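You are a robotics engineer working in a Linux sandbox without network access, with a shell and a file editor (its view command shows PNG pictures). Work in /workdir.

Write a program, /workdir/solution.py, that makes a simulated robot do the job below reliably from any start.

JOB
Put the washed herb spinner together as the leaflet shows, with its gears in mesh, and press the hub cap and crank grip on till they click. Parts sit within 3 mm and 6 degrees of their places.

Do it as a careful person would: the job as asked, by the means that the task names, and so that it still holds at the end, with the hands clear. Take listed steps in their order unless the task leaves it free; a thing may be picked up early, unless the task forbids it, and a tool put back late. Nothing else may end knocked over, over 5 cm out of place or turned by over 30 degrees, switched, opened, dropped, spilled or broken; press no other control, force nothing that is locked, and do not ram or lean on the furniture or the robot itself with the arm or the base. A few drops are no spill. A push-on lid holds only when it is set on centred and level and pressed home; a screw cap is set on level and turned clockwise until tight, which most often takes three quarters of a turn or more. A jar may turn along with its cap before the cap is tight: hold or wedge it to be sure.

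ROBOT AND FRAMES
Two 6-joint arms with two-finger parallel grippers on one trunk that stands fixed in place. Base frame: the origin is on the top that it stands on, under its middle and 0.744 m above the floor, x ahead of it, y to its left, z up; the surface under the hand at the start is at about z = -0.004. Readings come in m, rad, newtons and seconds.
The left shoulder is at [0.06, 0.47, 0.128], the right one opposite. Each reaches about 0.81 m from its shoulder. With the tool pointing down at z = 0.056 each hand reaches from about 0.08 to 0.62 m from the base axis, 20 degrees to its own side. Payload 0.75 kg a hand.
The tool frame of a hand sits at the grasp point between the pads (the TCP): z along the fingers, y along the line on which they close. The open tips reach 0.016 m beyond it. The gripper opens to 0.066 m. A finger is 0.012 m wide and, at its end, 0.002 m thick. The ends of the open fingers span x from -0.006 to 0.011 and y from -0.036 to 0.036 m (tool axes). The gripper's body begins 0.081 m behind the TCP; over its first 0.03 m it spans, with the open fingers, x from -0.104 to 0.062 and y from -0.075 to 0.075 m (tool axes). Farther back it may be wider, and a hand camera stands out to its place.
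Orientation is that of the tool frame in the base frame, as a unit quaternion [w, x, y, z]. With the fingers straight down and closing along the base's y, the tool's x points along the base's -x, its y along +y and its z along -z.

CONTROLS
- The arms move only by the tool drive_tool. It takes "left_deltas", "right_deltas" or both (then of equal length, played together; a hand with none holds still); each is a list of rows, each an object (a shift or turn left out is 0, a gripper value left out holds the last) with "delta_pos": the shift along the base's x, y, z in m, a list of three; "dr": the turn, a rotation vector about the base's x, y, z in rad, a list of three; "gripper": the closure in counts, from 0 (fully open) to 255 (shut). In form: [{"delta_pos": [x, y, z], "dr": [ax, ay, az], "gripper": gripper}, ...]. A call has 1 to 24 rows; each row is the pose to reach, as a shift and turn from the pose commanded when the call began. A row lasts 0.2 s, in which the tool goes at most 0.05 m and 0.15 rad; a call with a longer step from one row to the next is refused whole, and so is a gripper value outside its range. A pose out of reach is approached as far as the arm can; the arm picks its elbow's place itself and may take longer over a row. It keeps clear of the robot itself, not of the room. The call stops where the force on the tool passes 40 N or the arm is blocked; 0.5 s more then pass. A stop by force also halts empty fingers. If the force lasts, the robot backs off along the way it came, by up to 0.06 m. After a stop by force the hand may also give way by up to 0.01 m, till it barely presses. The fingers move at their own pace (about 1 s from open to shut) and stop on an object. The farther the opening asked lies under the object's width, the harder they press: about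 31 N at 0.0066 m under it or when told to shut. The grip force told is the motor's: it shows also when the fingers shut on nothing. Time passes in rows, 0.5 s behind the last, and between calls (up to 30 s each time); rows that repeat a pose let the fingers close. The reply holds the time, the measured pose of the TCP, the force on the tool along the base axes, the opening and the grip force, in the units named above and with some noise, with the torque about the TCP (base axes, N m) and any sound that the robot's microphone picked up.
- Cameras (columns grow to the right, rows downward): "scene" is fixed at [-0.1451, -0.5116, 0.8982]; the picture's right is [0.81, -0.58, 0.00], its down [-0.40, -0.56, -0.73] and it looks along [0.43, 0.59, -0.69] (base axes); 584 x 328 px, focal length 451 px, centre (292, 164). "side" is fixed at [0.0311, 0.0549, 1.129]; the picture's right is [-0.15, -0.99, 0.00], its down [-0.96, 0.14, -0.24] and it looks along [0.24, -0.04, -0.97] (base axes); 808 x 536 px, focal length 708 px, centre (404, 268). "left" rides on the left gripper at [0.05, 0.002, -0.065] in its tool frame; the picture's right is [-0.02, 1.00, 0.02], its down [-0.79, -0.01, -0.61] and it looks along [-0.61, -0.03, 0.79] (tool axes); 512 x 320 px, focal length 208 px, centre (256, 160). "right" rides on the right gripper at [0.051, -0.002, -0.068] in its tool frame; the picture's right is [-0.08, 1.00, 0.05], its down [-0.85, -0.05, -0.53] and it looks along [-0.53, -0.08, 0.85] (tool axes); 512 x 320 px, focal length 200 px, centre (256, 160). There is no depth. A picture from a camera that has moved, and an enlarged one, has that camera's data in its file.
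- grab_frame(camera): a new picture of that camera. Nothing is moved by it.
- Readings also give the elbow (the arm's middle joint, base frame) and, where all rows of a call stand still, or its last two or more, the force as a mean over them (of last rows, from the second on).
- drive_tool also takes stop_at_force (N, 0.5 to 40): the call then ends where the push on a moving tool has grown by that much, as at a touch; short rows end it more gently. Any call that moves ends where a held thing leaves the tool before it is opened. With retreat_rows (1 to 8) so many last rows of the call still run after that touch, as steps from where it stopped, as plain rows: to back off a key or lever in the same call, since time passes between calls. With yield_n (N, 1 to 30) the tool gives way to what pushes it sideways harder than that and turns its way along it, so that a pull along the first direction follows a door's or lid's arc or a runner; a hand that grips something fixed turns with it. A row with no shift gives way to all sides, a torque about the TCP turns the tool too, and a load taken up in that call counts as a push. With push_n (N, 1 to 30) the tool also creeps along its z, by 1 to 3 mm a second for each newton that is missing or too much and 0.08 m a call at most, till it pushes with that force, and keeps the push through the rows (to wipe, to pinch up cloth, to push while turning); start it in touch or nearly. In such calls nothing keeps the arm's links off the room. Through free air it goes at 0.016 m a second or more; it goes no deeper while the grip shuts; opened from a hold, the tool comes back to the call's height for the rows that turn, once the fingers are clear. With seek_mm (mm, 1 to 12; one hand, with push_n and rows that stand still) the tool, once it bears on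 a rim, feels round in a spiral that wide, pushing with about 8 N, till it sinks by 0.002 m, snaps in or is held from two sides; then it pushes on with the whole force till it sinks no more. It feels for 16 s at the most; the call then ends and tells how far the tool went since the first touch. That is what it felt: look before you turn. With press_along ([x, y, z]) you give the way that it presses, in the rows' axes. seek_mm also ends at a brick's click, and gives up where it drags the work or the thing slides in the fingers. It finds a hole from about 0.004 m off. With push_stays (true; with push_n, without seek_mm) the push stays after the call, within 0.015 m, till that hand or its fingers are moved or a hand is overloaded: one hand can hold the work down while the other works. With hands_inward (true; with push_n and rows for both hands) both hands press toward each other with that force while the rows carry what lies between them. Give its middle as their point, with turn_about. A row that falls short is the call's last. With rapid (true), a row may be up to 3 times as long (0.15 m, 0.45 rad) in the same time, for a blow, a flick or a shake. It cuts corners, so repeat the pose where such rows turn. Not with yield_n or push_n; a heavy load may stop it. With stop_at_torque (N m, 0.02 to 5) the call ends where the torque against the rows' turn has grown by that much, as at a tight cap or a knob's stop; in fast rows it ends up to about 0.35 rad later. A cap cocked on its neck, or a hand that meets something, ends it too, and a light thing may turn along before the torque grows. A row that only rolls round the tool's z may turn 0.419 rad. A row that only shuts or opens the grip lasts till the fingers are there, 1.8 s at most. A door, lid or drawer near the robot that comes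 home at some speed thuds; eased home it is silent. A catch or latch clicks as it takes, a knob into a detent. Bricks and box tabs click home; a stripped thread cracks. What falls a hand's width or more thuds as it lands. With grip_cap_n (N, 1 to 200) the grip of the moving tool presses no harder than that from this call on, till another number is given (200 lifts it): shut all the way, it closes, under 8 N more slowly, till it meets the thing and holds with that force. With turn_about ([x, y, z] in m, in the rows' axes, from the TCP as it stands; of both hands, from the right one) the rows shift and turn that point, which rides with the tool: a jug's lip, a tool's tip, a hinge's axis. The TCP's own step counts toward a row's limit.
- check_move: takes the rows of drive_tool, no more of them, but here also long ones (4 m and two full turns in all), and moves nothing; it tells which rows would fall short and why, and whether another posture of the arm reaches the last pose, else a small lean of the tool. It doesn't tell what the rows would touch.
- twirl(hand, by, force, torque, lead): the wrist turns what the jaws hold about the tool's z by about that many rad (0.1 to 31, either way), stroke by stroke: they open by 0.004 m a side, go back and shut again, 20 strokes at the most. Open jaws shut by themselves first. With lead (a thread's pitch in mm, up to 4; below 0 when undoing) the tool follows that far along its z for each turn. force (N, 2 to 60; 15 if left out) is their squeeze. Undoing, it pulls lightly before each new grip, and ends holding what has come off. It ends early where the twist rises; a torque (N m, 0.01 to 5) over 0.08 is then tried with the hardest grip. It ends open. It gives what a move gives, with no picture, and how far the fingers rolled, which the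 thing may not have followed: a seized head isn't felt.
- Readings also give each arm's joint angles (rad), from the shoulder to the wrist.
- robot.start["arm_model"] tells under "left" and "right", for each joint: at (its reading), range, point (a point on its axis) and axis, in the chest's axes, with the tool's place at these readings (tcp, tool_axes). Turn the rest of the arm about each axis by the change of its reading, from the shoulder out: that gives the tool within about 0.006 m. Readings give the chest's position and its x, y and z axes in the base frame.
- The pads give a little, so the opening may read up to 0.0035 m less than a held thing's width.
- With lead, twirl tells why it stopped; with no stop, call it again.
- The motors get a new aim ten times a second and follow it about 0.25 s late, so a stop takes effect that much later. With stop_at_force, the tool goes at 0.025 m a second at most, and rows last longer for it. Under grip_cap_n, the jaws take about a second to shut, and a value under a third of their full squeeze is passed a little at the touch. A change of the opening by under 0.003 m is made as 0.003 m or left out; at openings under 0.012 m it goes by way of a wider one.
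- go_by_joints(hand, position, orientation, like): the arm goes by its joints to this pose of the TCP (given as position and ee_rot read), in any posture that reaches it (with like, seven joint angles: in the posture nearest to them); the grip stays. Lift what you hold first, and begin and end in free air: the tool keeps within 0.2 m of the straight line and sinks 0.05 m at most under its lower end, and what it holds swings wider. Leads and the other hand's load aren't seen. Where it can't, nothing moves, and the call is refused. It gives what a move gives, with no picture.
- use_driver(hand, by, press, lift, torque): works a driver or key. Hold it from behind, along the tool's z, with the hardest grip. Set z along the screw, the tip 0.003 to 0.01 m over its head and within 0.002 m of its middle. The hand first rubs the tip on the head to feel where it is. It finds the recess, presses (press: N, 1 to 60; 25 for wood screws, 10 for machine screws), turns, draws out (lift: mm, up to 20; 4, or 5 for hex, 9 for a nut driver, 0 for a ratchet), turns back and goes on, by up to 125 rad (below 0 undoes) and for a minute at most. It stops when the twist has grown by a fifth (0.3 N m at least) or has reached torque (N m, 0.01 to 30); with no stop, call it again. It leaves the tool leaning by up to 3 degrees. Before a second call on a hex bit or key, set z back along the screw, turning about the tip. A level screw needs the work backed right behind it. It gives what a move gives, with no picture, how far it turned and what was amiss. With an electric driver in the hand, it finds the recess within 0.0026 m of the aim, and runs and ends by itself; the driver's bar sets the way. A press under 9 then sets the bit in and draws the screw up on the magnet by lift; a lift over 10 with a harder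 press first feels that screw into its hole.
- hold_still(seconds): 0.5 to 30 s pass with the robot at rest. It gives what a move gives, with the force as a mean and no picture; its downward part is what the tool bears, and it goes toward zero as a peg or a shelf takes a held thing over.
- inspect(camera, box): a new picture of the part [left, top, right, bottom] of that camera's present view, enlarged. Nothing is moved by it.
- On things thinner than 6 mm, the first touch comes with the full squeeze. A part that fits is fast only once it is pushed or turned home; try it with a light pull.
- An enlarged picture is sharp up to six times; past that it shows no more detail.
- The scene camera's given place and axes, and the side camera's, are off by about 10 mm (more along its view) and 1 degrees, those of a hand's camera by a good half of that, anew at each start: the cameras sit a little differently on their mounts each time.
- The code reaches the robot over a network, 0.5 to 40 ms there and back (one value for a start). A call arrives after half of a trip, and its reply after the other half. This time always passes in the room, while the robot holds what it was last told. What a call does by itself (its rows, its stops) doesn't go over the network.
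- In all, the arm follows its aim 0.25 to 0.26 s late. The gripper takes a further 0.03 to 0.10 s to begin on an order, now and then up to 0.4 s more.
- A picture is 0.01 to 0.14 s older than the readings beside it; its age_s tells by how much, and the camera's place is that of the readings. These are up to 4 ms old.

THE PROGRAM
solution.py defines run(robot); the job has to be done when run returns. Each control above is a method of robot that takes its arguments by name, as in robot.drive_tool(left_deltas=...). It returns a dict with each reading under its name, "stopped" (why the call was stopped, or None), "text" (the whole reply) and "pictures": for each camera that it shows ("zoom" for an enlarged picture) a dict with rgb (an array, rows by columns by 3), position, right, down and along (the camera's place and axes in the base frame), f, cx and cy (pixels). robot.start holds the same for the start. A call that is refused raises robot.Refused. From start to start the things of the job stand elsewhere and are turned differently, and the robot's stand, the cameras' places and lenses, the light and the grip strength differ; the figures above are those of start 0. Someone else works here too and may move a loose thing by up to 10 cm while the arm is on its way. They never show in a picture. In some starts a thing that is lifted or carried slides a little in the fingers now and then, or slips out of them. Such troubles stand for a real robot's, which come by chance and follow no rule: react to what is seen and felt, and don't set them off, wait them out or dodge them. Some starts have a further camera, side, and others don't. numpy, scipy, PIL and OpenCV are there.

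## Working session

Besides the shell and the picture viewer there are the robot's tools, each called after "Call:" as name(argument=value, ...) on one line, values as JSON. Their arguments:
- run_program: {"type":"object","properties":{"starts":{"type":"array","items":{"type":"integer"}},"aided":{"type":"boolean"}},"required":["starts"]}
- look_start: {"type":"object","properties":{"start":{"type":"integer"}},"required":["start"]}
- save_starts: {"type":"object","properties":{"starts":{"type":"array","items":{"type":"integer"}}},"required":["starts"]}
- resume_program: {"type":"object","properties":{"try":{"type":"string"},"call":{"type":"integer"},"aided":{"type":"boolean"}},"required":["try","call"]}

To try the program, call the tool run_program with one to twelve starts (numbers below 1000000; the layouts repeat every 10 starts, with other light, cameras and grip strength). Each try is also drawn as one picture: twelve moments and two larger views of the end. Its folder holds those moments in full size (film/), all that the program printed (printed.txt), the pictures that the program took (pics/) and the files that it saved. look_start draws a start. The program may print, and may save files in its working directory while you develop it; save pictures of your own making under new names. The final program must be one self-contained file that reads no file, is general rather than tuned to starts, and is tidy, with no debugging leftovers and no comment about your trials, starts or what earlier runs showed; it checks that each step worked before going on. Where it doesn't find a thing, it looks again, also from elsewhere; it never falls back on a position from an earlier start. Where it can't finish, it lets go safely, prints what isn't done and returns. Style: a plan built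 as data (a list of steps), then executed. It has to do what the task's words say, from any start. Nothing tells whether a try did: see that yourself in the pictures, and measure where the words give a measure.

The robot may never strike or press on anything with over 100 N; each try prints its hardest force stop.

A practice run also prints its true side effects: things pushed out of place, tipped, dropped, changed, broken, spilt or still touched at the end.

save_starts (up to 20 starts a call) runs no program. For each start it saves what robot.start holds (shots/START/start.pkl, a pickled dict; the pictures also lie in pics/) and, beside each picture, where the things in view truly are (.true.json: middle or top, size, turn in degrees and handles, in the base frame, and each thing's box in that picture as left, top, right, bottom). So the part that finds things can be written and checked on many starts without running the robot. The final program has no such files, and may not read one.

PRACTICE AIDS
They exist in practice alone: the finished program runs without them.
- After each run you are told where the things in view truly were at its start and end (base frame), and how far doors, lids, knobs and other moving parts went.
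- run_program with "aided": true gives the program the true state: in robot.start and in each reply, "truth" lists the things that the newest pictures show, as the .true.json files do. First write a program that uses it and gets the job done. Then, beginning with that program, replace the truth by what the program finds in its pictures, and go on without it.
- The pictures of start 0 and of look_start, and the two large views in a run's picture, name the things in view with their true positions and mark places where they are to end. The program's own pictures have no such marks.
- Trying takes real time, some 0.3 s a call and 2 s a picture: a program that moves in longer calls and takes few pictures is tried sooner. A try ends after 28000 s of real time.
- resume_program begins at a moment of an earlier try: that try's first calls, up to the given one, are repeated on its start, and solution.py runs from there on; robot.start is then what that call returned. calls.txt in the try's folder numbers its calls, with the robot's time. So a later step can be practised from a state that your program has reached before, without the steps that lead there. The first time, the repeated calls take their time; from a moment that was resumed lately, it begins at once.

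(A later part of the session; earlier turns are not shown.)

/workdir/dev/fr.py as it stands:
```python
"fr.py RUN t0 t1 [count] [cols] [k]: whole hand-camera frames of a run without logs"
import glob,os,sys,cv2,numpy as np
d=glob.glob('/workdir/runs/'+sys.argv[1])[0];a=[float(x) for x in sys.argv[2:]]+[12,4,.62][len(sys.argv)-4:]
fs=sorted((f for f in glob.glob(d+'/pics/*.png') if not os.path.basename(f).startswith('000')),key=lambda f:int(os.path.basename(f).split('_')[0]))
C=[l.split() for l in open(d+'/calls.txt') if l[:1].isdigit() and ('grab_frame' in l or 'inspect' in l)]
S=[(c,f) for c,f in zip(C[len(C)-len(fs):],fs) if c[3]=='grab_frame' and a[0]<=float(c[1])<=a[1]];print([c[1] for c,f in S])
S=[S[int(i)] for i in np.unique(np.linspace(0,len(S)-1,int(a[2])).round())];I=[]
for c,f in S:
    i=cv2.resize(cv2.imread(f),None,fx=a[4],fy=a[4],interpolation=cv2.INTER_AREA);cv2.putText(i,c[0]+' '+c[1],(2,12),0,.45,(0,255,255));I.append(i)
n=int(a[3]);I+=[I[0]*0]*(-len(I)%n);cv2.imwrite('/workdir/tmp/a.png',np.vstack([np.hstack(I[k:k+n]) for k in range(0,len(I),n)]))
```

View /workdir/runs/058_start136/film.png

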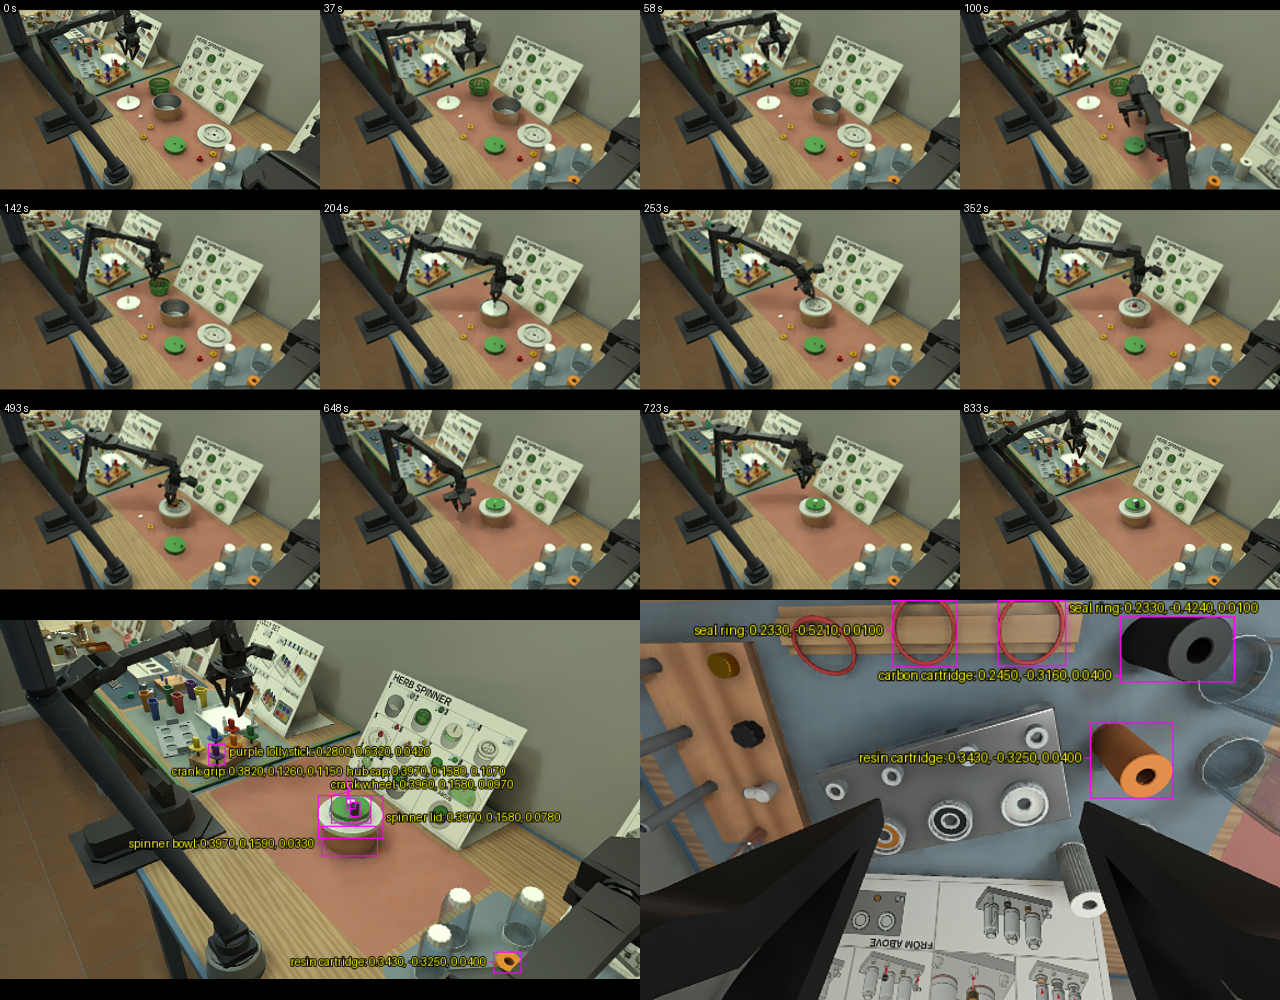

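Call:
run_program(starts=[142,146,147,148,149,150,151,152,153,154,155])

```text
start 142: the program ran to its end; ended at 753 s after 936 calls; force stops 0; side effects: none; picture: runs/061_start142/film.png
truly, at the start (base frame, m): spinner bowl middle [0.449, 0.158, 0.039], turned -63.0 degrees; spinner basket middle [0.477, 0.379, 0.029], turned -102.0 degrees; drive plate middle [0.315, 0.378, 0.026], turned -80.0 degrees; spinner lid middle [0.483, -0.02, 0.012], turned -83.0 degrees; pinion gear middle [0.245, 0.234, 0.008], turned -87.0 degrees; idler gear middle [0.307, 0.491, 0.008], turned -116.0 degrees; idler gear middle [0.318, 0.15, 0.008], turned -108.0 degrees; idler gear middle [0.304, 0.071, 0.008], turned -82.0 degrees; crank wheel middle [0.289, -0.04, 0.02], turned -61.0 degrees; hub cap middle [0.424, -0.161, 0.006], turned 73.0 degrees; crank grip middle [0.294, -0.113, 0.013], turned 60.0 degrees; sediment cartridge middle [0.451, -0.36, 0.045], turned -60.0 degrees; filter base middle [0.398, -0.554, 0.023], turned -81.0 degrees; carbon cartridge middle [0.294, -0.372, 0.045], turned -99.0 degrees; resin cartridge middle [0.352, -0.33, 0.045], turned -121.0 degrees; seal ring middle [0.227, -0.542, 0.015], turned -71.0 degrees
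truly, at the end (base frame, m): spinner bowl middle [0.451, 0.159, 0.039], turned -60.0 degrees; spinner basket middle [0.451, 0.158, 0.038], turned -37.0 degrees; drive plate middle [0.45, 0.157, 0.089], turned -33.0 degrees; spinner lid middle [0.451, 0.158, 0.084], turned -121.0 degrees; pinion gear middle [0.451, 0.158, 0.092], turned 25.0 degrees; idler gear middle [0.438, 0.181, 0.092], turned 146.0 degrees; idler gear middle [0.437, 0.135, 0.092], turned 146.0 degrees; idler gear middle [0.477, 0.157, 0.092], turned 27.0 degrees; crank wheel middle [0.45, 0.158, 0.104], turned 85.0 degrees; hub cap middle [0.45, 0.157, 0.113], turned -12.0 degrees; crank grip middle [0.453, 0.193, 0.122], turned 87.0 degrees; carbon cartridge middle [0.294, -0.372, 0.045], turned -99.0 degrees; purple lolly stick middle [0.254, 0.627, 0.047], turned -82.0 degrees; seal ring middle [0.196, -0.455, 0.015], turned -71.0 degrees; seal ring middle [0.227, -0.542, 0.015], turned -71.0 degrees; resin cartridge middle [0.352, -0.33, 0.045], turned -121.0 degrees

start 146: the program ran to its end; ended at 927 s after 1209 calls; force stops 0; side effects: none; picture: runs/061_start146/film.png
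truly, at the start (base frame, m): spinner bowl middle [0.395, 0.217, 0.033], turned -121.0 degrees; spinner basket middle [0.486, 0.408, 0.024], turned -106.0 degrees; drive plate middle [0.283, 0.409, 0.02], turned -60.0 degrees; spinner lid middle [0.467, -0.039, 0.007], turned -98.0 degrees; pinion gear middle [0.32, -0.101, 0.003], turned -63.0 degrees; idler gear middle [0.384, -0.114, 0.003], turned -85.0 degrees; idler gear middle [0.269, 0.179, 0.003], turned -81.0 degrees; idler gear middle [0.206, 0.142, 0.003], turned -75.0 degrees; crank wheel middle [0.282, 0.014, 0.015], turned -74.0 degrees; hub cap middle [0.272, 0.27, 0.001], turned 118.0 degrees; crank grip middle [0.385, 0.543, 0.007], turned 80.0 degrees; filter base middle [0.403, -0.508, 0.018], turned -73.0 degrees; resin cartridge middle [0.343, -0.325, 0.04], turned -124.0 degrees; sediment cartridge middle [0.504, -0.342, 0.04], turned -136.0 degrees; filter housing middle [0.474, -0.271, 0.057], turned 91.0 degrees; seal ring middle [0.233, -0.424, 0.01], turned -90.0 degrees
truly, at the end (base frame, m): spinner bowl middle [0.396, 0.218, 0.033], turned -122.0 degrees; spinner basket middle [0.396, 0.218, 0.032], turned 128.0 degrees; drive plate middle [0.395, 0.218, 0.082], turned -155.0 degrees; spinner lid middle [0.396, 0.218, 0.078], turned -81.0 degrees; pinion gear middle [0.396, 0.218, 0.085], turned -95.0 degrees; idler gear middle [0.42, 0.209, 0.085], turned -31.0 degrees; idler gear middle [0.4, 0.192, 0.085], turned -20.0 degrees; idler gear middle [0.371, 0.227, 0.085], turned 29.0 degrees; crank wheel middle [0.395, 0.217, 0.097], turned -110.0 degrees; hub cap middle [0.395, 0.218, 0.107], turned 98.0 degrees; crank grip middle [0.383, 0.185, 0.115], turned -29.0 degrees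; seal ring middle [0.233, -0.424, 0.01], turned -90.0 degrees; purple lolly stick middle [0.28, 0.632, 0.042], turned -71.0 degrees; seal ring middle [0.233, -0.521, 0.01], turned -90.0 degrees; resin cartridge middle [0.343, -0.325, 0.04], turned -124.0 degrees; carbon cartridge middle [0.245, -0.316, 0.04], turned -88.0 degrees

start 147: the program ran to its end; ended at 726 s after 953 calls; force stops 0; side effects: none; picture: runs/061_start147/film.png
truly, at the start (base frame, m): spinner bowl middle [0.382, 0.192, 0.036], turned -80.0 degrees; spinner basket middle [0.239, 0.383, 0.026], turned -87.0 degrees; drive plate middle [0.495, 0.407, 0.022], turned -88.0 degrees; spinner lid middle [0.472, 0.044, 0.008], turned -88.0 degrees; pinion gear middle [0.248, 0.141, 0.003], turned -71.0 degrees; idler gear middle [0.294, 0.513, 0.003], turned -101.0 degrees; idler gear middle [0.342, -0.112, 0.003], turned -91.0 degrees; idler gear middle [0.184, 0.207, 0.003], turned -105.0 degrees; crank wheel middle [0.312, 0.018, 0.016], turned -105.0 degrees; hub cap middle [0.182, -0.022, 0.001], turned 118.0 degrees; crank grip middle [0.204, 0.277, 0.008], turned 57.0 degrees; resin cartridge middle [0.335, -0.353, 0.04], turned -115.0 degrees; filter base middle [0.443, -0.534, 0.017], turned -115.0 degrees; sediment cartridge middle [0.448, -0.334, 0.04], turned -108.0 degrees; filter housing middle [0.416, -0.257, 0.055], turned 113.0 degrees; seal ring middle [0.231, -0.489, 0.009], turned -83.0 degrees
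truly, at the end (base frame, m): spinner bowl middle [0.382, 0.19, 0.036], turned -80.0 degrees; spinner basket middle [0.381, 0.189, 0.035], turned -76.0 degrees; drive plate middle [0.381, 0.19, 0.089], turned -40.0 degrees; spinner lid middle [0.381, 0.189, 0.084], turned 152.0 degrees; pinion gear middle [0.38, 0.19, 0.091], turned -42.0 degrees; idler gear middle [0.382, 0.162, 0.091], turned 164.0 degrees; idler gear middle [0.404, 0.204, 0.091], turned 70.0 degrees; idler gear middle [0.356, 0.202, 0.091], turned -147.0 degrees; crank wheel middle [0.38, 0.189, 0.105], turned -153.0 degrees; hub cap middle [0.381, 0.19, 0.115], turned 153.0 degrees; crank grip middle [0.347, 0.172, 0.124], turned 27.0 degrees; resin cartridge middle [0.335, -0.353, 0.04], turned -115.0 degrees; seal ring middle [0.231, -0.489, 0.009], turned -83.0 degrees; seal rest middle [0.231, -0.489, 0.0], turned -83.0 degrees; seal ring middle [0.22, -0.398, 0.009], turned -83.0 degrees; carbon cartridge middle [0.265, -0.314, 0.04], turned -87.0 degrees

start 148: the program ran to its end; ended at 729 s after 986 calls; force stops 0; side effects: none; picture: runs/061_start148/film.png
truly, at the start (base frame, m): spinner bowl middle [0.396, 0.136, 0.038], turned -78.0 degrees; spinner basket middle [0.299, 0.34, 0.028], turned -100.0 degrees; drive plate middle [0.486, 0.364, 0.024], turned -76.0 degrees; spinner lid middle [0.449, -0.062, 0.01], turned -78.0 degrees; pinion gear middle [0.254, 0.116, 0.005], turned -113.0 degrees; idler gear middle [0.196, 0.15, 0.005], turned -93.0 degrees; idler gear middle [0.266, 0.163, 0.005], turned -96.0 degrees; idler gear middle [0.373, 0.448, 0.005], turned -74.0 degrees; crank wheel middle [0.266, -0.055, 0.018], turned -93.0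 degrees; hub cap middle [0.282, -0.143, 0.003], turned 83.0 degrees; crank grip middle [0.309, -0.205, 0.01], turned 56.0 degrees; filter housing middle [0.356, -0.247, 0.058], turned 40.0 degrees; filter housing middle [0.26, -0.287, 0.058], turned 116.0 degrees; filter housing middle [0.451, -0.306, 0.058], turned 102.0 degrees; orange lolly stick middle [0.35, 0.604, 0.044], turned -89.0 degrees; green lolly stick middle [0.425, 0.606, 0.044], turned -89.0 degrees
truly, at the end (base frame, m): spinner bowl middle [0.396, 0.136, 0.038], turned -79.0 degrees; spinner basket middle [0.396, 0.136, 0.037], turned -133.0 degrees; drive plate middle [0.395, 0.136, 0.09], turned 174.0 degrees; spinner lid middle [0.395, 0.136, 0.085], turned -78.0 degrees; pinion gear middle [0.394, 0.136, 0.093], turned 116.0 degrees; idler gear middle [0.369, 0.145, 0.093], turned 6.0 degrees; idler gear middle [0.401, 0.11, 0.093], turned -18.0 degrees; idler gear middle [0.415, 0.154, 0.093], turned -66.0 degrees; crank wheel middle [0.394, 0.136, 0.106], turned -117.0 degrees; hub cap middle [0.395, 0.136, 0.116], turned 33.0 degrees; crank grip middle [0.378, 0.103, 0.125], turned -87.0 degrees; carbon cartridge middle [0.265, -0.386, 0.042], turned -111.0 degrees; purple lolly stick middle [0.275, 0.602, 0.044], turned -89.0 degrees; orange lolly stick middle [0.35, 0.604, 0.044], turned -89.0 degrees; resin cartridge middle [0.359, -0.371, 0.042], turned -108.0 degrees; seal ring middle [0.201, -0.5, 0.013], turned -104.0 degrees

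start 149: the program ran to its end; ended at 689 s after 917 calls; force stops 0; side effects: none; picture: runs/061_start149/film.png
truly, at the start (base frame, m): spinner bowl middle [0.38, 0.208, 0.034], turned -101.0 degrees; spinner basket middle [0.279, 0.39, 0.025], turned -108.0 degrees; drive plate middle [0.471, 0.399, 0.021], turned -90.0 degrees; spinner lid middle [0.458, 0.006, 0.008], turned -87.0 degrees; pinion gear middle [0.253, 0.084, 0.004], turned -62.0 degrees; idler gear middle [0.409, -0.142, 0.004], turned -124.0 degrees; idler gear middle [0.226, 0.156, 0.004], turned -93.0 degrees; idler gear middle [0.305, 0.505, 0.004], turned -68.0 degrees; crank wheel middle [0.305, -0.021, 0.016], turned -60.0 degrees; hub cap middle [0.162, 0.23, 0.002], turned 72.0 degrees; crank grip middle [0.332, -0.162, 0.009], turned 95.0 degrees; carbon cartridge middle [0.296, -0.388, 0.041], turned -45.0 degrees; filter base middle [0.439, -0.545, 0.021], turned -78.0 degrees; sediment cartridge middle [0.497, -0.343, 0.041], turned -120.0 degrees; resin cartridge middle [0.321, -0.318, 0.041], turned -72.0 degrees; filter housing middle [0.397, -0.255, 0.061], turned 96.0 degrees
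truly, at the end (base frame, m): spinner bowl middle [0.38, 0.207, 0.034], turned -101.0 degrees; spinner basket middle [0.38, 0.207, 0.033], turned 156.0 degrees; drive plate middle [0.38, 0.208, 0.083], turned 156.0 degrees; spinner lid middle [0.38, 0.208, 0.078], turned -101.0 degrees; pinion gear middle [0.38, 0.207, 0.085], turned -143.0 degrees; idler gear middle [0.405, 0.217, 0.085], turned 149.0 degrees; idler gear middle [0.376, 0.182, 0.085], turned -17.0 degrees; idler gear middle [0.361, 0.225, 0.085], turned -42.0 degrees; crank wheel middle [0.381, 0.208, 0.097], turned 41.0 degrees; hub cap middle [0.38, 0.208, 0.106], turned 6.0 degrees; crank grip middle [0.407, 0.23, 0.115], turned -32.0 degrees; carbon cartridge middle [0.296, -0.388, 0.041], turned -45.0 degrees; seal ring middle [0.2, -0.464, 0.01], turned -84.0 degrees; purple lolly stick middle [0.299, 0.651, 0.043], turned -104.0 degrees; orange lolly stick middle [0.372, 0.632, 0.043], turned -104.0 degrees; resin cartridge middle [0.321, -0.318, 0.041], turned -72.0 degrees

start 150: the program ran to its end; ended at 645 s after 963 calls; force stops 0; side effects: none; picture: runs/061_start150/film.png
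truly, at the start (base frame, m): spinner bowl middle [0.38, 0.183, 0.036], turned -63.0 degrees; spinner basket middle [0.268, 0.36, 0.026], turned -121.0 degrees; drive plate middle [0.453, 0.37, 0.023], turned -97.0 degrees; spinner lid middle [0.459, -0.045, 0.009], turned -102.0 degrees; pinion gear middle [0.518, 0.448, 0.005], turned -72.0 degrees; idler gear middle [0.269, -0.138, 0.005], turned -94.0 degrees; idler gear middle [0.26, 0.169, 0.005], turned -111.0 degrees; idler gear middle [0.256, 0.121, 0.005], turned -63.0 degrees; crank wheel middle [0.322, -0.016, 0.017], turned -99.0 degrees; hub cap middle [0.225, 0.013, 0.003], turned 87.0 degrees; crank grip middle [0.173, 0.218, 0.009], turned 78.0 degrees; sediment cartridge middle [0.452, -0.395, 0.042], turned -106.0 degrees; resin cartridge middle [0.34, -0.371, 0.042], turned -116.0 degrees; filter base middle [0.369, -0.571, 0.019], turned -107.0 degrees; filter housing middle [0.486, -0.293, 0.056], turned 103.0 degrees; seal ring middle [0.226, -0.458, 0.012], turned -92.0 degrees
truly, at the end (base frame, m): spinner bowl middle [0.38, 0.183, 0.036], turned -62.0 degrees; spinner basket middle [0.379, 0.183, 0.035], turned -74.0 degrees; drive plate middle [0.378, 0.184, 0.086], turned -47.0 degrees; spinner lid middle [0.379, 0.183, 0.081], turned -92.0 degrees; pinion gear middle [0.378, 0.184, 0.088], turned -47.0 degrees; idler gear middle [0.402, 0.195, 0.088], turned -105.0 degrees; idler gear middle [0.356, 0.197, 0.088], turned 112.0 degrees; idler gear middle [0.377, 0.156, 0.088], turned 159.0 degrees; crank wheel middle [0.379, 0.183, 0.1], turned -139.0 degrees; hub cap middle [0.378, 0.184, 0.11], turned -164.0 degrees; crank grip middle [0.352, 0.16, 0.119], turned 68.0 degrees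; resin cartridge middle [0.34, -0.371, 0.042], turned -116.0 degrees; carbon cartridge middle [0.209, -0.366, 0.042], turned -140.0 degrees; purple lolly stick middle [0.29, 0.614, 0.044], turned -92.0 degrees; seal ring middle [0.226, -0.458, 0.012], turned -92.0 degrees; orange lolly stick middle [0.365, 0.612, 0.044], turned -92.0 degrees

start 151: the program ran to its end; ended at 758 s after 1032 calls; force stops 0; side effects: none; picture: runs/061_start151/film.png
truly, at the start (base frame, m): spinner bowl middle [0.424, 0.183, 0.036], turned -88.0 degrees; spinner basket middle [0.486, 0.329, 0.026], turned -93.0 degrees; drive plate middle [0.259, 0.361, 0.023], turned -89.0 degrees; spinner lid middle [0.442, -0.026, 0.009], turned -67.0 degrees; pinion gear middle [0.239, 0.217, 0.005], turned -39.0 degrees; idler gear middle [0.301, 0.171, 0.005], turned -76.0 degrees; idler gear middle [0.378, -0.137, 0.005], turned -70.0 degrees; idler gear middle [0.328, -0.107, 0.005], turned -89.0 degrees; crank wheel middle [0.292, 0.002, 0.017], turned -125.0 degrees; hub cap middle [0.2, 0.08, 0.003], turned 124.0 degrees; crank grip middle [0.421, 0.446, 0.009], turned 71.0 degrees; filter base middle [0.387, -0.556, 0.02], turned -89.0 degrees; resin cartridge middle [0.375, -0.335, 0.042], turned -136.0 degrees; sediment cartridge middle [0.494, -0.339, 0.042], turned -140.0 degrees; carbon cartridge middle [0.286, -0.332, 0.042], turned -43.0 degrees; seal ring middle [0.234, -0.462, 0.011], turned -109.0 degrees
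truly, at the end (base frame, m): spinner bowl middle [0.423, 0.184, 0.036], turned -89.0 degrees; spinner basket middle [0.423, 0.184, 0.035], turned -126.0 degrees; drive plate middle [0.423, 0.184, 0.086], turned 168.0 degrees; spinner lid middle [0.423, 0.184, 0.081], turned -26.0 degrees; pinion gear middle [0.423, 0.184, 0.089], turned -72.0 degrees; idler gear middle [0.447, 0.173, 0.089], turned -38.0 degrees; idler gear middle [0.401, 0.17, 0.089], turned 177.0 degrees; idler gear middle [0.421, 0.21, 0.089], turned 179.0 degrees; crank wheel middle [0.423, 0.183, 0.101], turned -116.0 degrees; hub cap middle [0.423, 0.184, 0.111], turned 83.0 degrees; crank grip middle [0.407, 0.152, 0.12], turned -49.0 degrees; seal ring middle [0.234, -0.462, 0.011], turned -109.0 degrees; carbon cartridge middle [0.286, -0.332, 0.042], turned -43.0 degrees; orange lolly stick middle [0.308, 0.632, 0.044], turned -87.0 degrees; purple lolly stick middle [0.233, 0.628, 0.044], turned -87.0 degrees; resin cartridge middle [0.375, -0.335, 0.042], turned -136.0 degrees

start 152: the program ran to its end; ended at 851 s after 1157 calls; force stops 0; side effects: none; picture: runs/061_start152/film.png
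truly, at the start (base frame, m): spinner bowl middle [0.449, 0.158, 0.039], turned -63.0 degrees; spinner basket middle [0.477, 0.378, 0.029], turned -102.0 degrees; drive plate middle [0.315, 0.378, 0.026], turned -80.0 degrees; spinner lid middle [0.483, -0.02, 0.012], turned -83.0 degrees; pinion gear middle [0.245, 0.233, 0.008], turned -87.0 degrees; idler gear middle [0.308, 0.491, 0.008], turned -116.0 degrees; idler gear middle [0.318, 0.15, 0.008], turned -108.0 degrees; idler gear middle [0.304, 0.071, 0.008], turned -82.0 degrees; crank wheel middle [0.289, -0.04, 0.02], turned -61.0 degrees; hub cap middle [0.424, -0.161, 0.006], turned 73.0 degrees; crank grip middle [0.294, -0.113, 0.013], turned 60.0 degrees; filter housing middle [0.366, -0.208, 0.06], turned 66.0 degrees; filter housing middle [0.293, -0.251, 0.06], turned 112.0 degrees; filter housing middle [0.515, -0.241, 0.06], turned 31.0 degrees; resin cartridge middle [0.352, -0.331, 0.045], turned -121.0 degrees; carbon cartridge middle [0.294, -0.372, 0.045], turned -99.0 degrees
truly, at the end (base frame, m): spinner bowl middle [0.451, 0.158, 0.039], turned -61.0 degrees; spinner basket middle [0.45, 0.158, 0.038], turned -44.0 degrees; drive plate middle [0.449, 0.158, 0.089], turned -31.0 degrees; spinner lid middle [0.45, 0.157, 0.084], turned 162.0 degrees; pinion gear middle [0.449, 0.157, 0.092], turned 28.0 degrees; idler gear middle [0.469, 0.175, 0.092], turned -67.0 degrees; idler gear middle [0.424, 0.166, 0.092], turned 173.0 degrees; idler gear middle [0.455, 0.132, 0.092], turned 101.0 degrees; crank wheel middle [0.45, 0.158, 0.104], turned 80.0 degrees; hub cap middle [0.449, 0.158, 0.113], turned -11.0 degrees; crank grip middle [0.456, 0.193, 0.122], turned 85.0 degrees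; carbon cartridge middle [0.294, -0.372, 0.045], turned -99.0 degrees; purple lolly stick middle [0.254, 0.627, 0.047], turned -82.0 degrees; seal ring middle [0.196, -0.455, 0.015], turned -71.0 degrees; seal ring middle [0.227, -0.542, 0.015], turned -71.0 degrees; orange lolly stick middle [0.328, 0.637, 0.047], turned -82.0 degrees

start 153: the program ran to its end; ended at 647 s after 867 calls; force stops 0; side effects: none; picture: runs/061_start153/film.png
truly, at the start (base frame, m): spinner bowl middle [0.367, 0.237, 0.038], turned -86.0 degrees; spinner basket middle [0.438, 0.434, 0.029], turned -74.0 degrees; drive plate middle [0.286, 0.413, 0.026], turned -70.0 degrees; spinner lid middle [0.455, 0.041, 0.012], turned -91.0 degrees; pinion gear middle [0.365, -0.064, 0.008], turned -120.0 degrees; idler gear middle [0.206, 0.243, 0.008], turned -44.0 degrees; idler gear middle [0.261, 0.194, 0.008], turned -91.0 degrees; idler gear middle [0.348, 0.533, 0.008], turned -116.0 degrees; crank wheel middle [0.318, 0.027, 0.02], turned -77.0 degrees; hub cap middle [0.218, -0.023, 0.006], turned 99.0 degrees; crank grip middle [0.214, 0.147, 0.013], turned 138.0 degrees; seal ring middle [0.301, -0.459, 0.015], turned -90.0 degrees; carbon cartridge middle [0.345, -0.331, 0.045], turned -83.0 degrees; filter base middle [0.483, -0.537, 0.022], turned -107.0 degrees; seal ring middle [0.3, -0.558, 0.015], turned -90.0 degrees; seal rest middle [0.3, -0.558, 0.006], turned -90.0 degrees
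truly, at the end (base frame, m): spinner bowl middle [0.367, 0.236, 0.038], turned -86.0 degrees; spinner basket middle [0.367, 0.236, 0.038], turned -132.0 degrees; drive plate middle [0.366, 0.237, 0.088], turned -162.0 degrees; spinner lid middle [0.367, 0.236, 0.083], turned -150.0 degrees; pinion gear middle [0.366, 0.237, 0.09], turned 18.0 degrees; idler gear middle [0.344, 0.223, 0.09], turned 54.0 degrees; idler gear middle [0.367, 0.263, 0.09], turned -68.0 degrees; idler gear middle [0.39, 0.223, 0.09], turned -92.0 degrees; crank wheel middle [0.367, 0.237, 0.103], turned -104.0 degrees; hub cap middle [0.366, 0.237, 0.112], turned -12.0 degrees; crank grip middle [0.359, 0.203, 0.121], turned 175.0 degrees; seal ring middle [0.301, -0.459, 0.015], turned -90.0 degrees; purple lolly stick middle [0.27, 0.632, 0.047], turned -70.0 degrees; seal ring middle [0.3, -0.558, 0.015], turned -90.0 degrees; carbon cartridge middle [0.345, -0.331, 0.045], turned -83.0 degrees; seal rest middle [0.3, -0.558, 0.006], turned -90.0 degrees

start 154: the program ran to its end; ended at 733 s after 913 calls; force stops 0; side effects: none; picture: runs/061_start154/film.png
truly, at the start (base frame, m): spinner bowl middle [0.408, 0.157, 0.033], turned -84.0 degrees; spinner basket middle [0.246, 0.369, 0.023], turned -121.0 degrees; drive plate middle [0.455, 0.406, 0.02], turned -80.0 degrees; spinner lid middle [0.468, -0.068, 0.007], turned -103.0 degrees; pinion gear middle [0.237, 0.5, 0.003], turned -98.0 degrees; idler gear middle [0.262, 0.233, 0.003], turned -93.0 degrees; idler gear middle [0.225, 0.157, 0.003], turned -84.0 degrees; idler gear middle [0.327, -0.175, 0.003], turned -127.0 degrees; crank wheel middle [0.282, -0.045, 0.015], turned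 -83.0 degrees; hub cap middle [0.256, 0.041, 0.001], turned 112.0 degrees; crank grip middle [0.358, -0.103, 0.007], turned 102.0 degrees; sediment cartridge middle [0.485, -0.409, 0.04], turned -105.0 degrees; filter housing middle [0.343, -0.33, 0.051], turned 102.0 degrees; filter base middle [0.405, -0.563, 0.016], turned -113.0 degrees; resin cartridge middle [0.284, -0.381, 0.04], turned -107.0 degrees; carbon cartridge middle [0.217, -0.375, 0.04], turned -78.0 degrees
truly, at the end (base frame, m): spinner bowl middle [0.408, 0.157, 0.033], turned -85.0 degrees; spinner basket middle [0.407, 0.157, 0.032], turned -165.0 degrees; drive plate middle [0.407, 0.158, 0.081], turned 176.0 degrees; spinner lid middle [0.407, 0.157, 0.077], turned -82.0 degrees; pinion gear middle [0.407, 0.158, 0.084], turned 177.0 degrees; idler gear middle [0.427, 0.173, 0.084], turned -2.0 degrees; idler gear middle [0.383, 0.167, 0.084], turned -3.0 degrees; idler gear middle [0.41, 0.131, 0.084], turned -73.0 degrees; crank wheel middle [0.407, 0.158, 0.096], turned -104.0 degrees; hub cap middle [0.407, 0.158, 0.105], turned 47.0 degrees; crank grip middle [0.398, 0.125, 0.114], turned 125.0 degrees; resin cartridge middle [0.284, -0.381, 0.04], turned -107.0 degrees; purple lolly stick middle [0.278, 0.612, 0.042], turned -91.0 degrees; carbon cartridge middle [0.217, -0.375, 0.04], turned -78.0 degrees; filter housing middle [0.343, -0.33, 0.051], turned 102.0 degrees; orange lolly stick middle [0.353, 0.611, 0.042], turned -91.0 degrees

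start 155: the program ran to its end; ended at 740 s after 948 calls; force stops 0; side effects: none; picture: runs/061_start155/film.png
truly, at the start (base frame, m): spinner bowl middle [0.389, 0.118, 0.032], turned -100.0 degrees; spinner basket middle [0.529, 0.311, 0.022], turned -99.0 degrees; drive plate middle [0.358, 0.325, 0.019], turned -75.0 degrees; spinner lid middle [0.477, -0.039, 0.005], turned -74.0 degrees; pinion gear middle [0.49, 0.4, 0.001], turned -95.0 degrees; idler gear middle [0.322, -0.096, 0.001], turned -98.0 degrees; idler gear middle [0.24, 0.145, 0.001], turned -96.0 degrees; idler gear middle [0.226, 0.078, 0.001], turned -133.0 degrees; crank wheel middle [0.25, -0.042, 0.013], turned -92.0 degrees; hub cap middle [0.234, 0.248, -0.002], turned 80.0 degrees; crank grip middle [0.158, -0.138, 0.005], turned 112.0 degrees; filter housing middle [0.375, -0.254, 0.053], turned 45.0 degrees; filter housing middle [0.188, -0.309, 0.053], turned 40.0 degrees; purple lolly stick middle [0.368, 0.594, 0.04], turned -97.0 degrees; filter housing middle [0.485, -0.303, 0.053], turned 122.0 degrees; orange lolly stick middle [0.443, 0.585, 0.04], turned -97.0 degrees
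truly, at the end (base frame, m): spinner bowl middle [0.388, 0.118, 0.032], turned -100.0 degrees; spinner basket middle [0.388, 0.118, 0.031], turned 166.0 degrees; drive plate middle [0.388, 0.117, 0.082], turned -162.0 degrees; spinner lid middle [0.388, 0.117, 0.077], turned -72.0 degrees; pinion gear middle [0.387, 0.117, 0.084], turned 138.0 degrees; idler gear middle [0.362, 0.123, 0.084], turned 120.0 degrees; idler gear middle [0.396, 0.092, 0.084], turned 23.0 degrees; idler gear middle [0.405, 0.137, 0.084], turned -48.0 degrees; crank wheel middle [0.387, 0.117, 0.097], turned -132.0 degrees; hub cap middle [0.388, 0.117, 0.106], turned -7.0 degrees; crank grip middle [0.364, 0.091, 0.115], turned -179.0 degrees; carbon cartridge middle [0.272, -0.392, 0.038], turned -42.0 degrees; resin cartridge middle [0.352, -0.379, 0.038], turned -83.0 degrees; purple lolly stick middle [0.368, 0.594, 0.04], turned -97.0 degrees; seal ring middle [0.213, -0.482, 0.007], turned -107.0 degrees; filter housing middle [0.188, -0.309, 0.053], turned 40.0 degrees
```

```bash
cd /workdir; python dev/fr.py 061_start146 330 640 24 6 .41 | cut -c1-1500
```

```text
['330.5', '332.4', '337.4', '345.9', '350.6', '352.5', '354.2', '355.9', '357.0', '358.6', '360.5', '365.1', '369.1', '370.9', '372.3', '373.9', '375.9', '377.4', '379.0', '380.9', '382.5', '384.2', '386.0', '387.6', '395.2', '396.9', '398.8', '405.1', '415.9', '418.2', '420.2', '421.9', '423.1', '424.7', '426.6', '437.0', '445.6', '457.3', '459.3', '461.3', '462.9', '464.2', '465.9', '467.8', '472.5', '475.4', '477.4', '479.1', '480.6', '482.2', '483.7', '485.3', '487.1', '493.4', '498.3', '500.2', '502.0', '503.8', '505.5', '507.4', '511.2', '514.2', '515.9', '517.5', '518.9', '520.2', '521.8', '523.6', '525.3', '531.9',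 '536.8', '538.9', '541.0', '542.8', '544.2', '546.3', '550.7', '554.4', '556.4', '557.9', '559.6', '561.1', '562.8', '570.3', '572.7', '578.1', '581.5', '583.8', '585.5', '587.5', '589.5', '591.7', '594.0', '596.0', '598.3', '600.0', '607.7', '609.8', '615.3', '618.9', '620.8', '622.7', '624.8', '626.6', '629.2', '631.4', '638.9']
```

View /workdir/tmp/a.png

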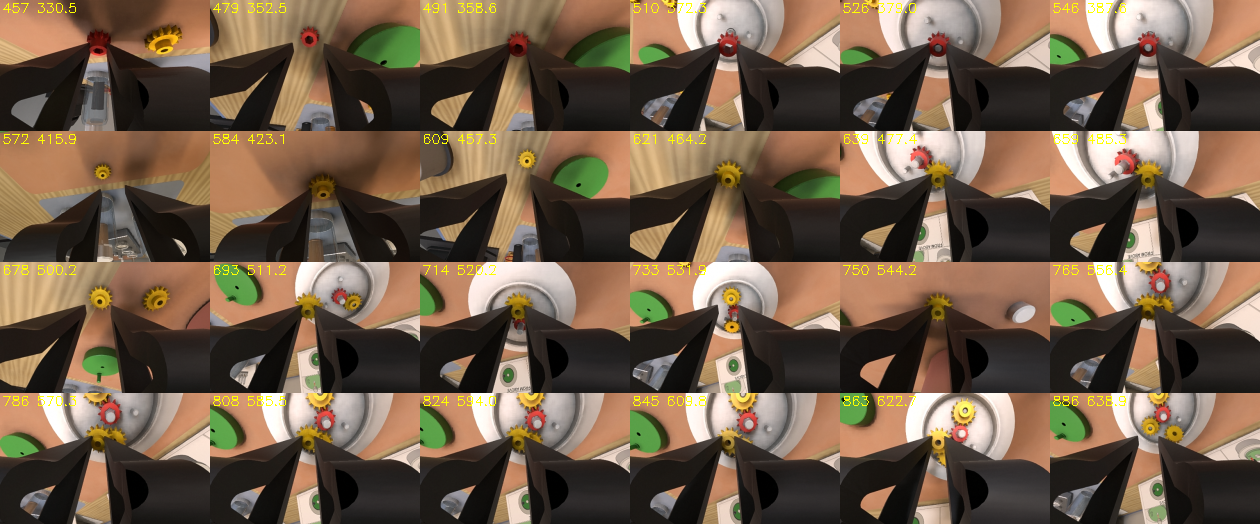

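```bash
cd /workdir && python - <<'EOF'
import glob,os,cv2,numpy as np
d='runs/061_start146'
fs=sorted((f for f in glob.glob(d+'/pics/*.png') if not os.path.basename(f).startswith('000')),key=lambda f:int(os.path.basename(f).split('_')[0]))
C=[l.split() for l in open(d+'/calls.txt') if l[:1].isdigit() and ('grab_frame' in l or 'inspect' in l)]
I=[]
for c,f in zip(C[len(C)-len(fs):],fs):
    if c[3]=='grab_frame' and c[1] in('405.1','472.5','493.4','511.2'):
        i=cv2.imread(f)[:190,130:430];i=cv2.resize(i,None,fx=1.6,fy=1.6);cv2.putText(i,c[0]+' '+c[1],(2,14),0,.5,(255,0,0));I.append(i)
cv2.imwrite('tmp/a.png',np.vstack([np.hstack(I[:2]),np.hstack(I[2:])]))
EOF
sed -n '/    def match/,/    def laid/p' src/50_scene.py | head -50; sed -n '/^class Mark/,/^$/p;/^def lid_shape/,/^$/p' src/25_parts.py; sed -n '/    def best_turn/,/^$/p;/    def turn/,/^$/p' src/30_view.py; grep -n "    def " src/30_view.py
```

```text
    def match(self, view, kind, guess, doubt, tilt, depth=4 * MM, turned=False):
        """The best fit of a kind of part within doubt of a guess."""
        shape, starts = kind.shape, [guess]
        view.zoom(view.outline(shape, guess)[0], doubt + 3 * MM)
        if doubt > 8 * MM:
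            starts.append(view.search(shape, guess, doubt, 2.5 * depth, ROUND))
        starts.append(view.search(shape, starts[-1], 5 * MM, depth, ROUND))
        reach, spin = (5 if kind.large else 2) * MM, (0.01 if upright(guess) else 8) * DEG
        fits = [view.fit(shape, start, (4 * MM, 4 * MM, depth), tilt, spin, ROUND, reach) for start in starts]
        best = max(fits, key=lambda fit: fit.score * np.sqrt(fit.count))
        if kind.mark and upright(guess) and best.score > self.LEAST_SCORE / 2:
            if turned or view.shows(shape, best.pose, kind.mark):
                start = view.spin(shape, best.pose, kind.mark, loyalty=0.12 * (kind.large and not turned))
                marked = view.fit(shape, start, (MM, MM, min(depth, MM)), tilt, 2 * DEG, reach=1.1 * MM)
                best.marked, best.scores = marked.scores.get(kind.mark.tag, 0) > self.LEAST_MARK, marked.scores
                if best.marked or turned:
                    best.pose = marked.pose
        return best

    def identify(self, view, kind, spot, doubt, tilt, depth):
        """The best fit of a kind of part on a spot: upright or, on the job's own ground, as it may lie after a fall."""
        best = self.match(view, kind, pose(None, spot), doubt, tilt, depth, turned=True)
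        if spot[0] < self.back and self.right < spot[1] < self.left - 0.02 and best.score < 0.66:
            for rest in kind.rests:
                for heading in range(0, 360 if rest < 180 else 1, 30):
                    guess = self.laid(kind, rot_z(heading * DEG) @ rot((0, rest * DEG, 0)), spot)
                    guess = view.search(kind.shape, guess, 8 * MM, depth, ROUND)
                    fit = view.fit(kind.shape, guess, 3 * MM, 2 * DEG, 10 * DEG, ROUND, 3 * MM)
                    best = fit if fit.score > max(best.score, 0.5) and fit.count > 60 else best
        if best.count < 45 or not kind.large and view.colour(kind.shape, best.pose) != kind.tone:
            best.score *= 0.6
        return best

    def screen(self, view, part):
        """Lets the parts around this one hide what they cover in a view."""
        view.screens = view.screens[:1]
        for other in self.others(part):
            if norm(other.place - part.place) < 0.2:
                view.screen(other.kind.shape, other.pose)

    def put(self, part, new):
        """Gives a part a new pose. The seated parts move as one."""
        change = new @ inv(part.pose)
        for other in self.others():
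            if other is part or other.seated and part.seated:
                other.pose = change @ other.pose

    def measure(self, view, part, doubt, tilt=2 * DEG, **options):
        """The fit of a part in this view, near where it was. A seated part is known to keep its height and tilt."""
        self.screen(view, part)
def lid_shape():
    shape = Shape().lathe("body", [(78.75, 0), (78.75, 12), (52.3, 12), (52.3, 24), (50.4, 24), (49, 22.4),
                                   (49, 12), (7.5, 12), (7.5, 9)], range(8))
    for angle in np.arange(3) * 120 * DEG:
        shape.lathe("pins", [(3, 12), (3, 26), (2, 27), (0, 27)], (0, 1), (0,), polar(PIN_CIRCLE, angle))
    return shape

class Mark:
    """The edges that show how a part is turned."""
    tag: str
    period: float  # the angle after which they repeat
    step: float = 2.0  # the angle between two turns that are tried,
    slack: float = 0.15  # and how far off an edge may lie in such a try
    least: int = 16  # how many of their points have to be in view

4:    def __init__(self, data):
11:    def project(self, local):
14:    def shows(self, pixels, margin=3):
17:    def sample(self, pixels, image=None):
22:    def edges_across(self, pixels, normals, reach):
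52:    def __init__(self, picture, camera, scale):
56:    def zoom(self, points, margin=0.0):
68:    def screen(self, shape, frame, scale=None):
72:    def hidden(self, points):
78:    def local(self, points):
81:    def outline(self, shape, frame, only=None):
92:    def edges(self, points, tangents, reach):
111:    def shows(self, shape, frame, mark):
114:    def support(self, shape, frame, mark):
123:    def _settle(self, shape, frame, prior, stiffness, reach, only):
150:    def fit(self, shape, guess, shift, tilt, spin=0.01 * DEG, only=None, reach=None):
158:    def search(self, shape, guess, radius, depth, only=None):
179:    def _edge_maps(picture, blur):
188:    def spin(self, shape, frame, mark, loyalty):
199:    def colour(self, shape, frame):
206:    def spots(self, kind, floor, count=5, cell=2.5 * MM):
```

View /workdir/tmp/a.png

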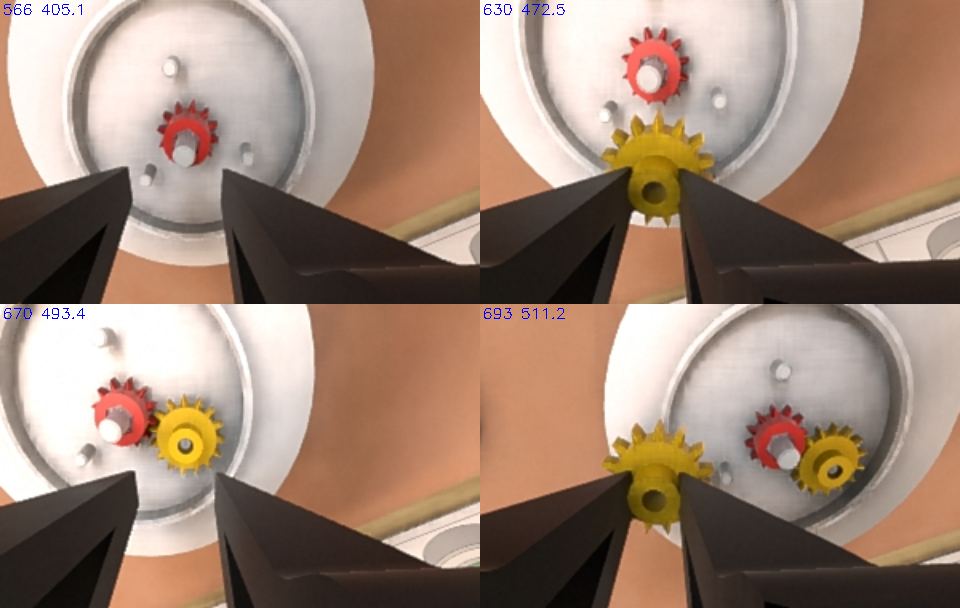

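```bash
cd /workdir; python - <<'EOF'
import glob,os,cv2,numpy as np
d='runs/061_start146'
fs=sorted((f for f in glob.glob(d+'/pics/*.png') if not os.path.basename(f).startswith('000')),key=lambda f:int(os.path.basename(f).split('_')[0]))
C=[l.split() for l in open(d+'/calls.txt') if l[:1].isdigit() and ('grab_frame' in l or 'inspect' in l)]
I=[]
for c,f in zip(C[len(C)-len(fs):],fs):
    if c[3]=='grab_frame' and c[1] in('531.9','550.7','554.4','578.1','615.3','638.9'):
        i=cv2.imread(f)[:190,130:430];i=cv2.resize(i,None,fx=1.3,fy=1.3);cv2.putText(i,c[0]+' '+c[1],(2,14),0,.5,(255,0,0));I.append(i)
cv2.imwrite('tmp/a.png',np.vstack([np.hstack(I[:3]),np.hstack(I[3:])]))
EOF
sed -n '81,122p;186,198p' src/30_view.py
```

```text
    def outline(self, shape, frame, only=None):
        """The visible edge points of a shape at this pose, with their directions and tags."""
        eye = apply(inv(frame), self.camera[:3, 3]) / self.scale
        points, tangents, tags = shape.outline(eye)
        world = apply(frame, points * self.scale)
        keep = self.pictures[0].shows(self.pictures[0].project(self.local(world))) & ((tags != "foot") | (eye[2] < 0))
        if only is not None:
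            keep &= np.isin(tags, only)
        keep[keep] = ~shape.hides(points[keep], eye) & ~self.hidden(world[keep])
        return world[keep], tangents[keep] @ frame[:3, :3].T, tags[keep]

    def edges(self, points, tangents, reach):
        """For each point: the way across its edge, the offsets (m) and strengths of edges seen there, and the blur."""
        local, heading = self.local(points), tangents @ self.camera[:3, :3]
        flat = local[:, :2] / local[:, 2:]
        normals = unit(heading[:, :2] - flat * heading[:, 2:])[:, ::-1] * (1, -1)
        across = np.c_[normals, -(normals * flat).sum(1)] @ self.camera[:3, :3].T
        offsets, strengths, blur = np.zeros((len(points), 5)), np.zeros((len(points), 5)), np.ones(len(points))
        left = np.ones(len(points), bool)
        for picture in sorted(self.pictures, key=lambda p: -p.f):
            pixels = picture.project(local)
            mine = left & picture.shows(pixels)
            if mine.any():
                grain = local[mine, 2] / picture.f
                width = int(np.clip(reach / np.median(grain), 3, 60))
                found, strengths[mine] = picture.edges_across(pixels[mine], normals[mine], width)
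                offsets[mine], blur[mine] = found * grain[:, None], np.hypot(0.55 * grain, 0.08 * MM)
                left &= ~mine
        return across, offsets, strengths, blur

    def shows(self, shape, frame, mark):
        return len(self.outline(shape, frame, [mark.tag])[0]) >= mark.least

    def support(self, shape, frame, mark):
        """How well the picture's edges bear out a shape's mark at this pose, from 0 to 1."""
        points, tangents, _ = self.outline(shape, frame, [mark.tag])
        if len(points) < mark.least:
            return 0.0
        _, offsets, strengths, blur = self.edges(points, tangents, 2 * mark.slack * MM)
        width = np.hypot(blur, mark.slack * MM)[:, None]
        return float((strengths * np.exp(-0.5 * (offsets / width) ** 2)).max(1).sum() / (len(points) + 6))

        return np.array([cv2.GaussianBlur(m, (0, 0), max(blur, 0.6)) for m in maps])

    def spin(self, shape, frame, mark, loyalty):
        """The pose, turned about its axis, at which the marking edges match best. The given turn gets a head start."""
        best, most = frame, self.support(shape, frame, mark) + loyalty
        if not loyalty or most < 0.5:
            for angle in np.arange(-mark.period / 2, mark.period / 2, mark.step):
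                turned = frame @ pose(rot_z(angle * DEG))
                support = self.support(shape, turned, mark)
                if support > most:
                    best, most = turned, support
        return best
```

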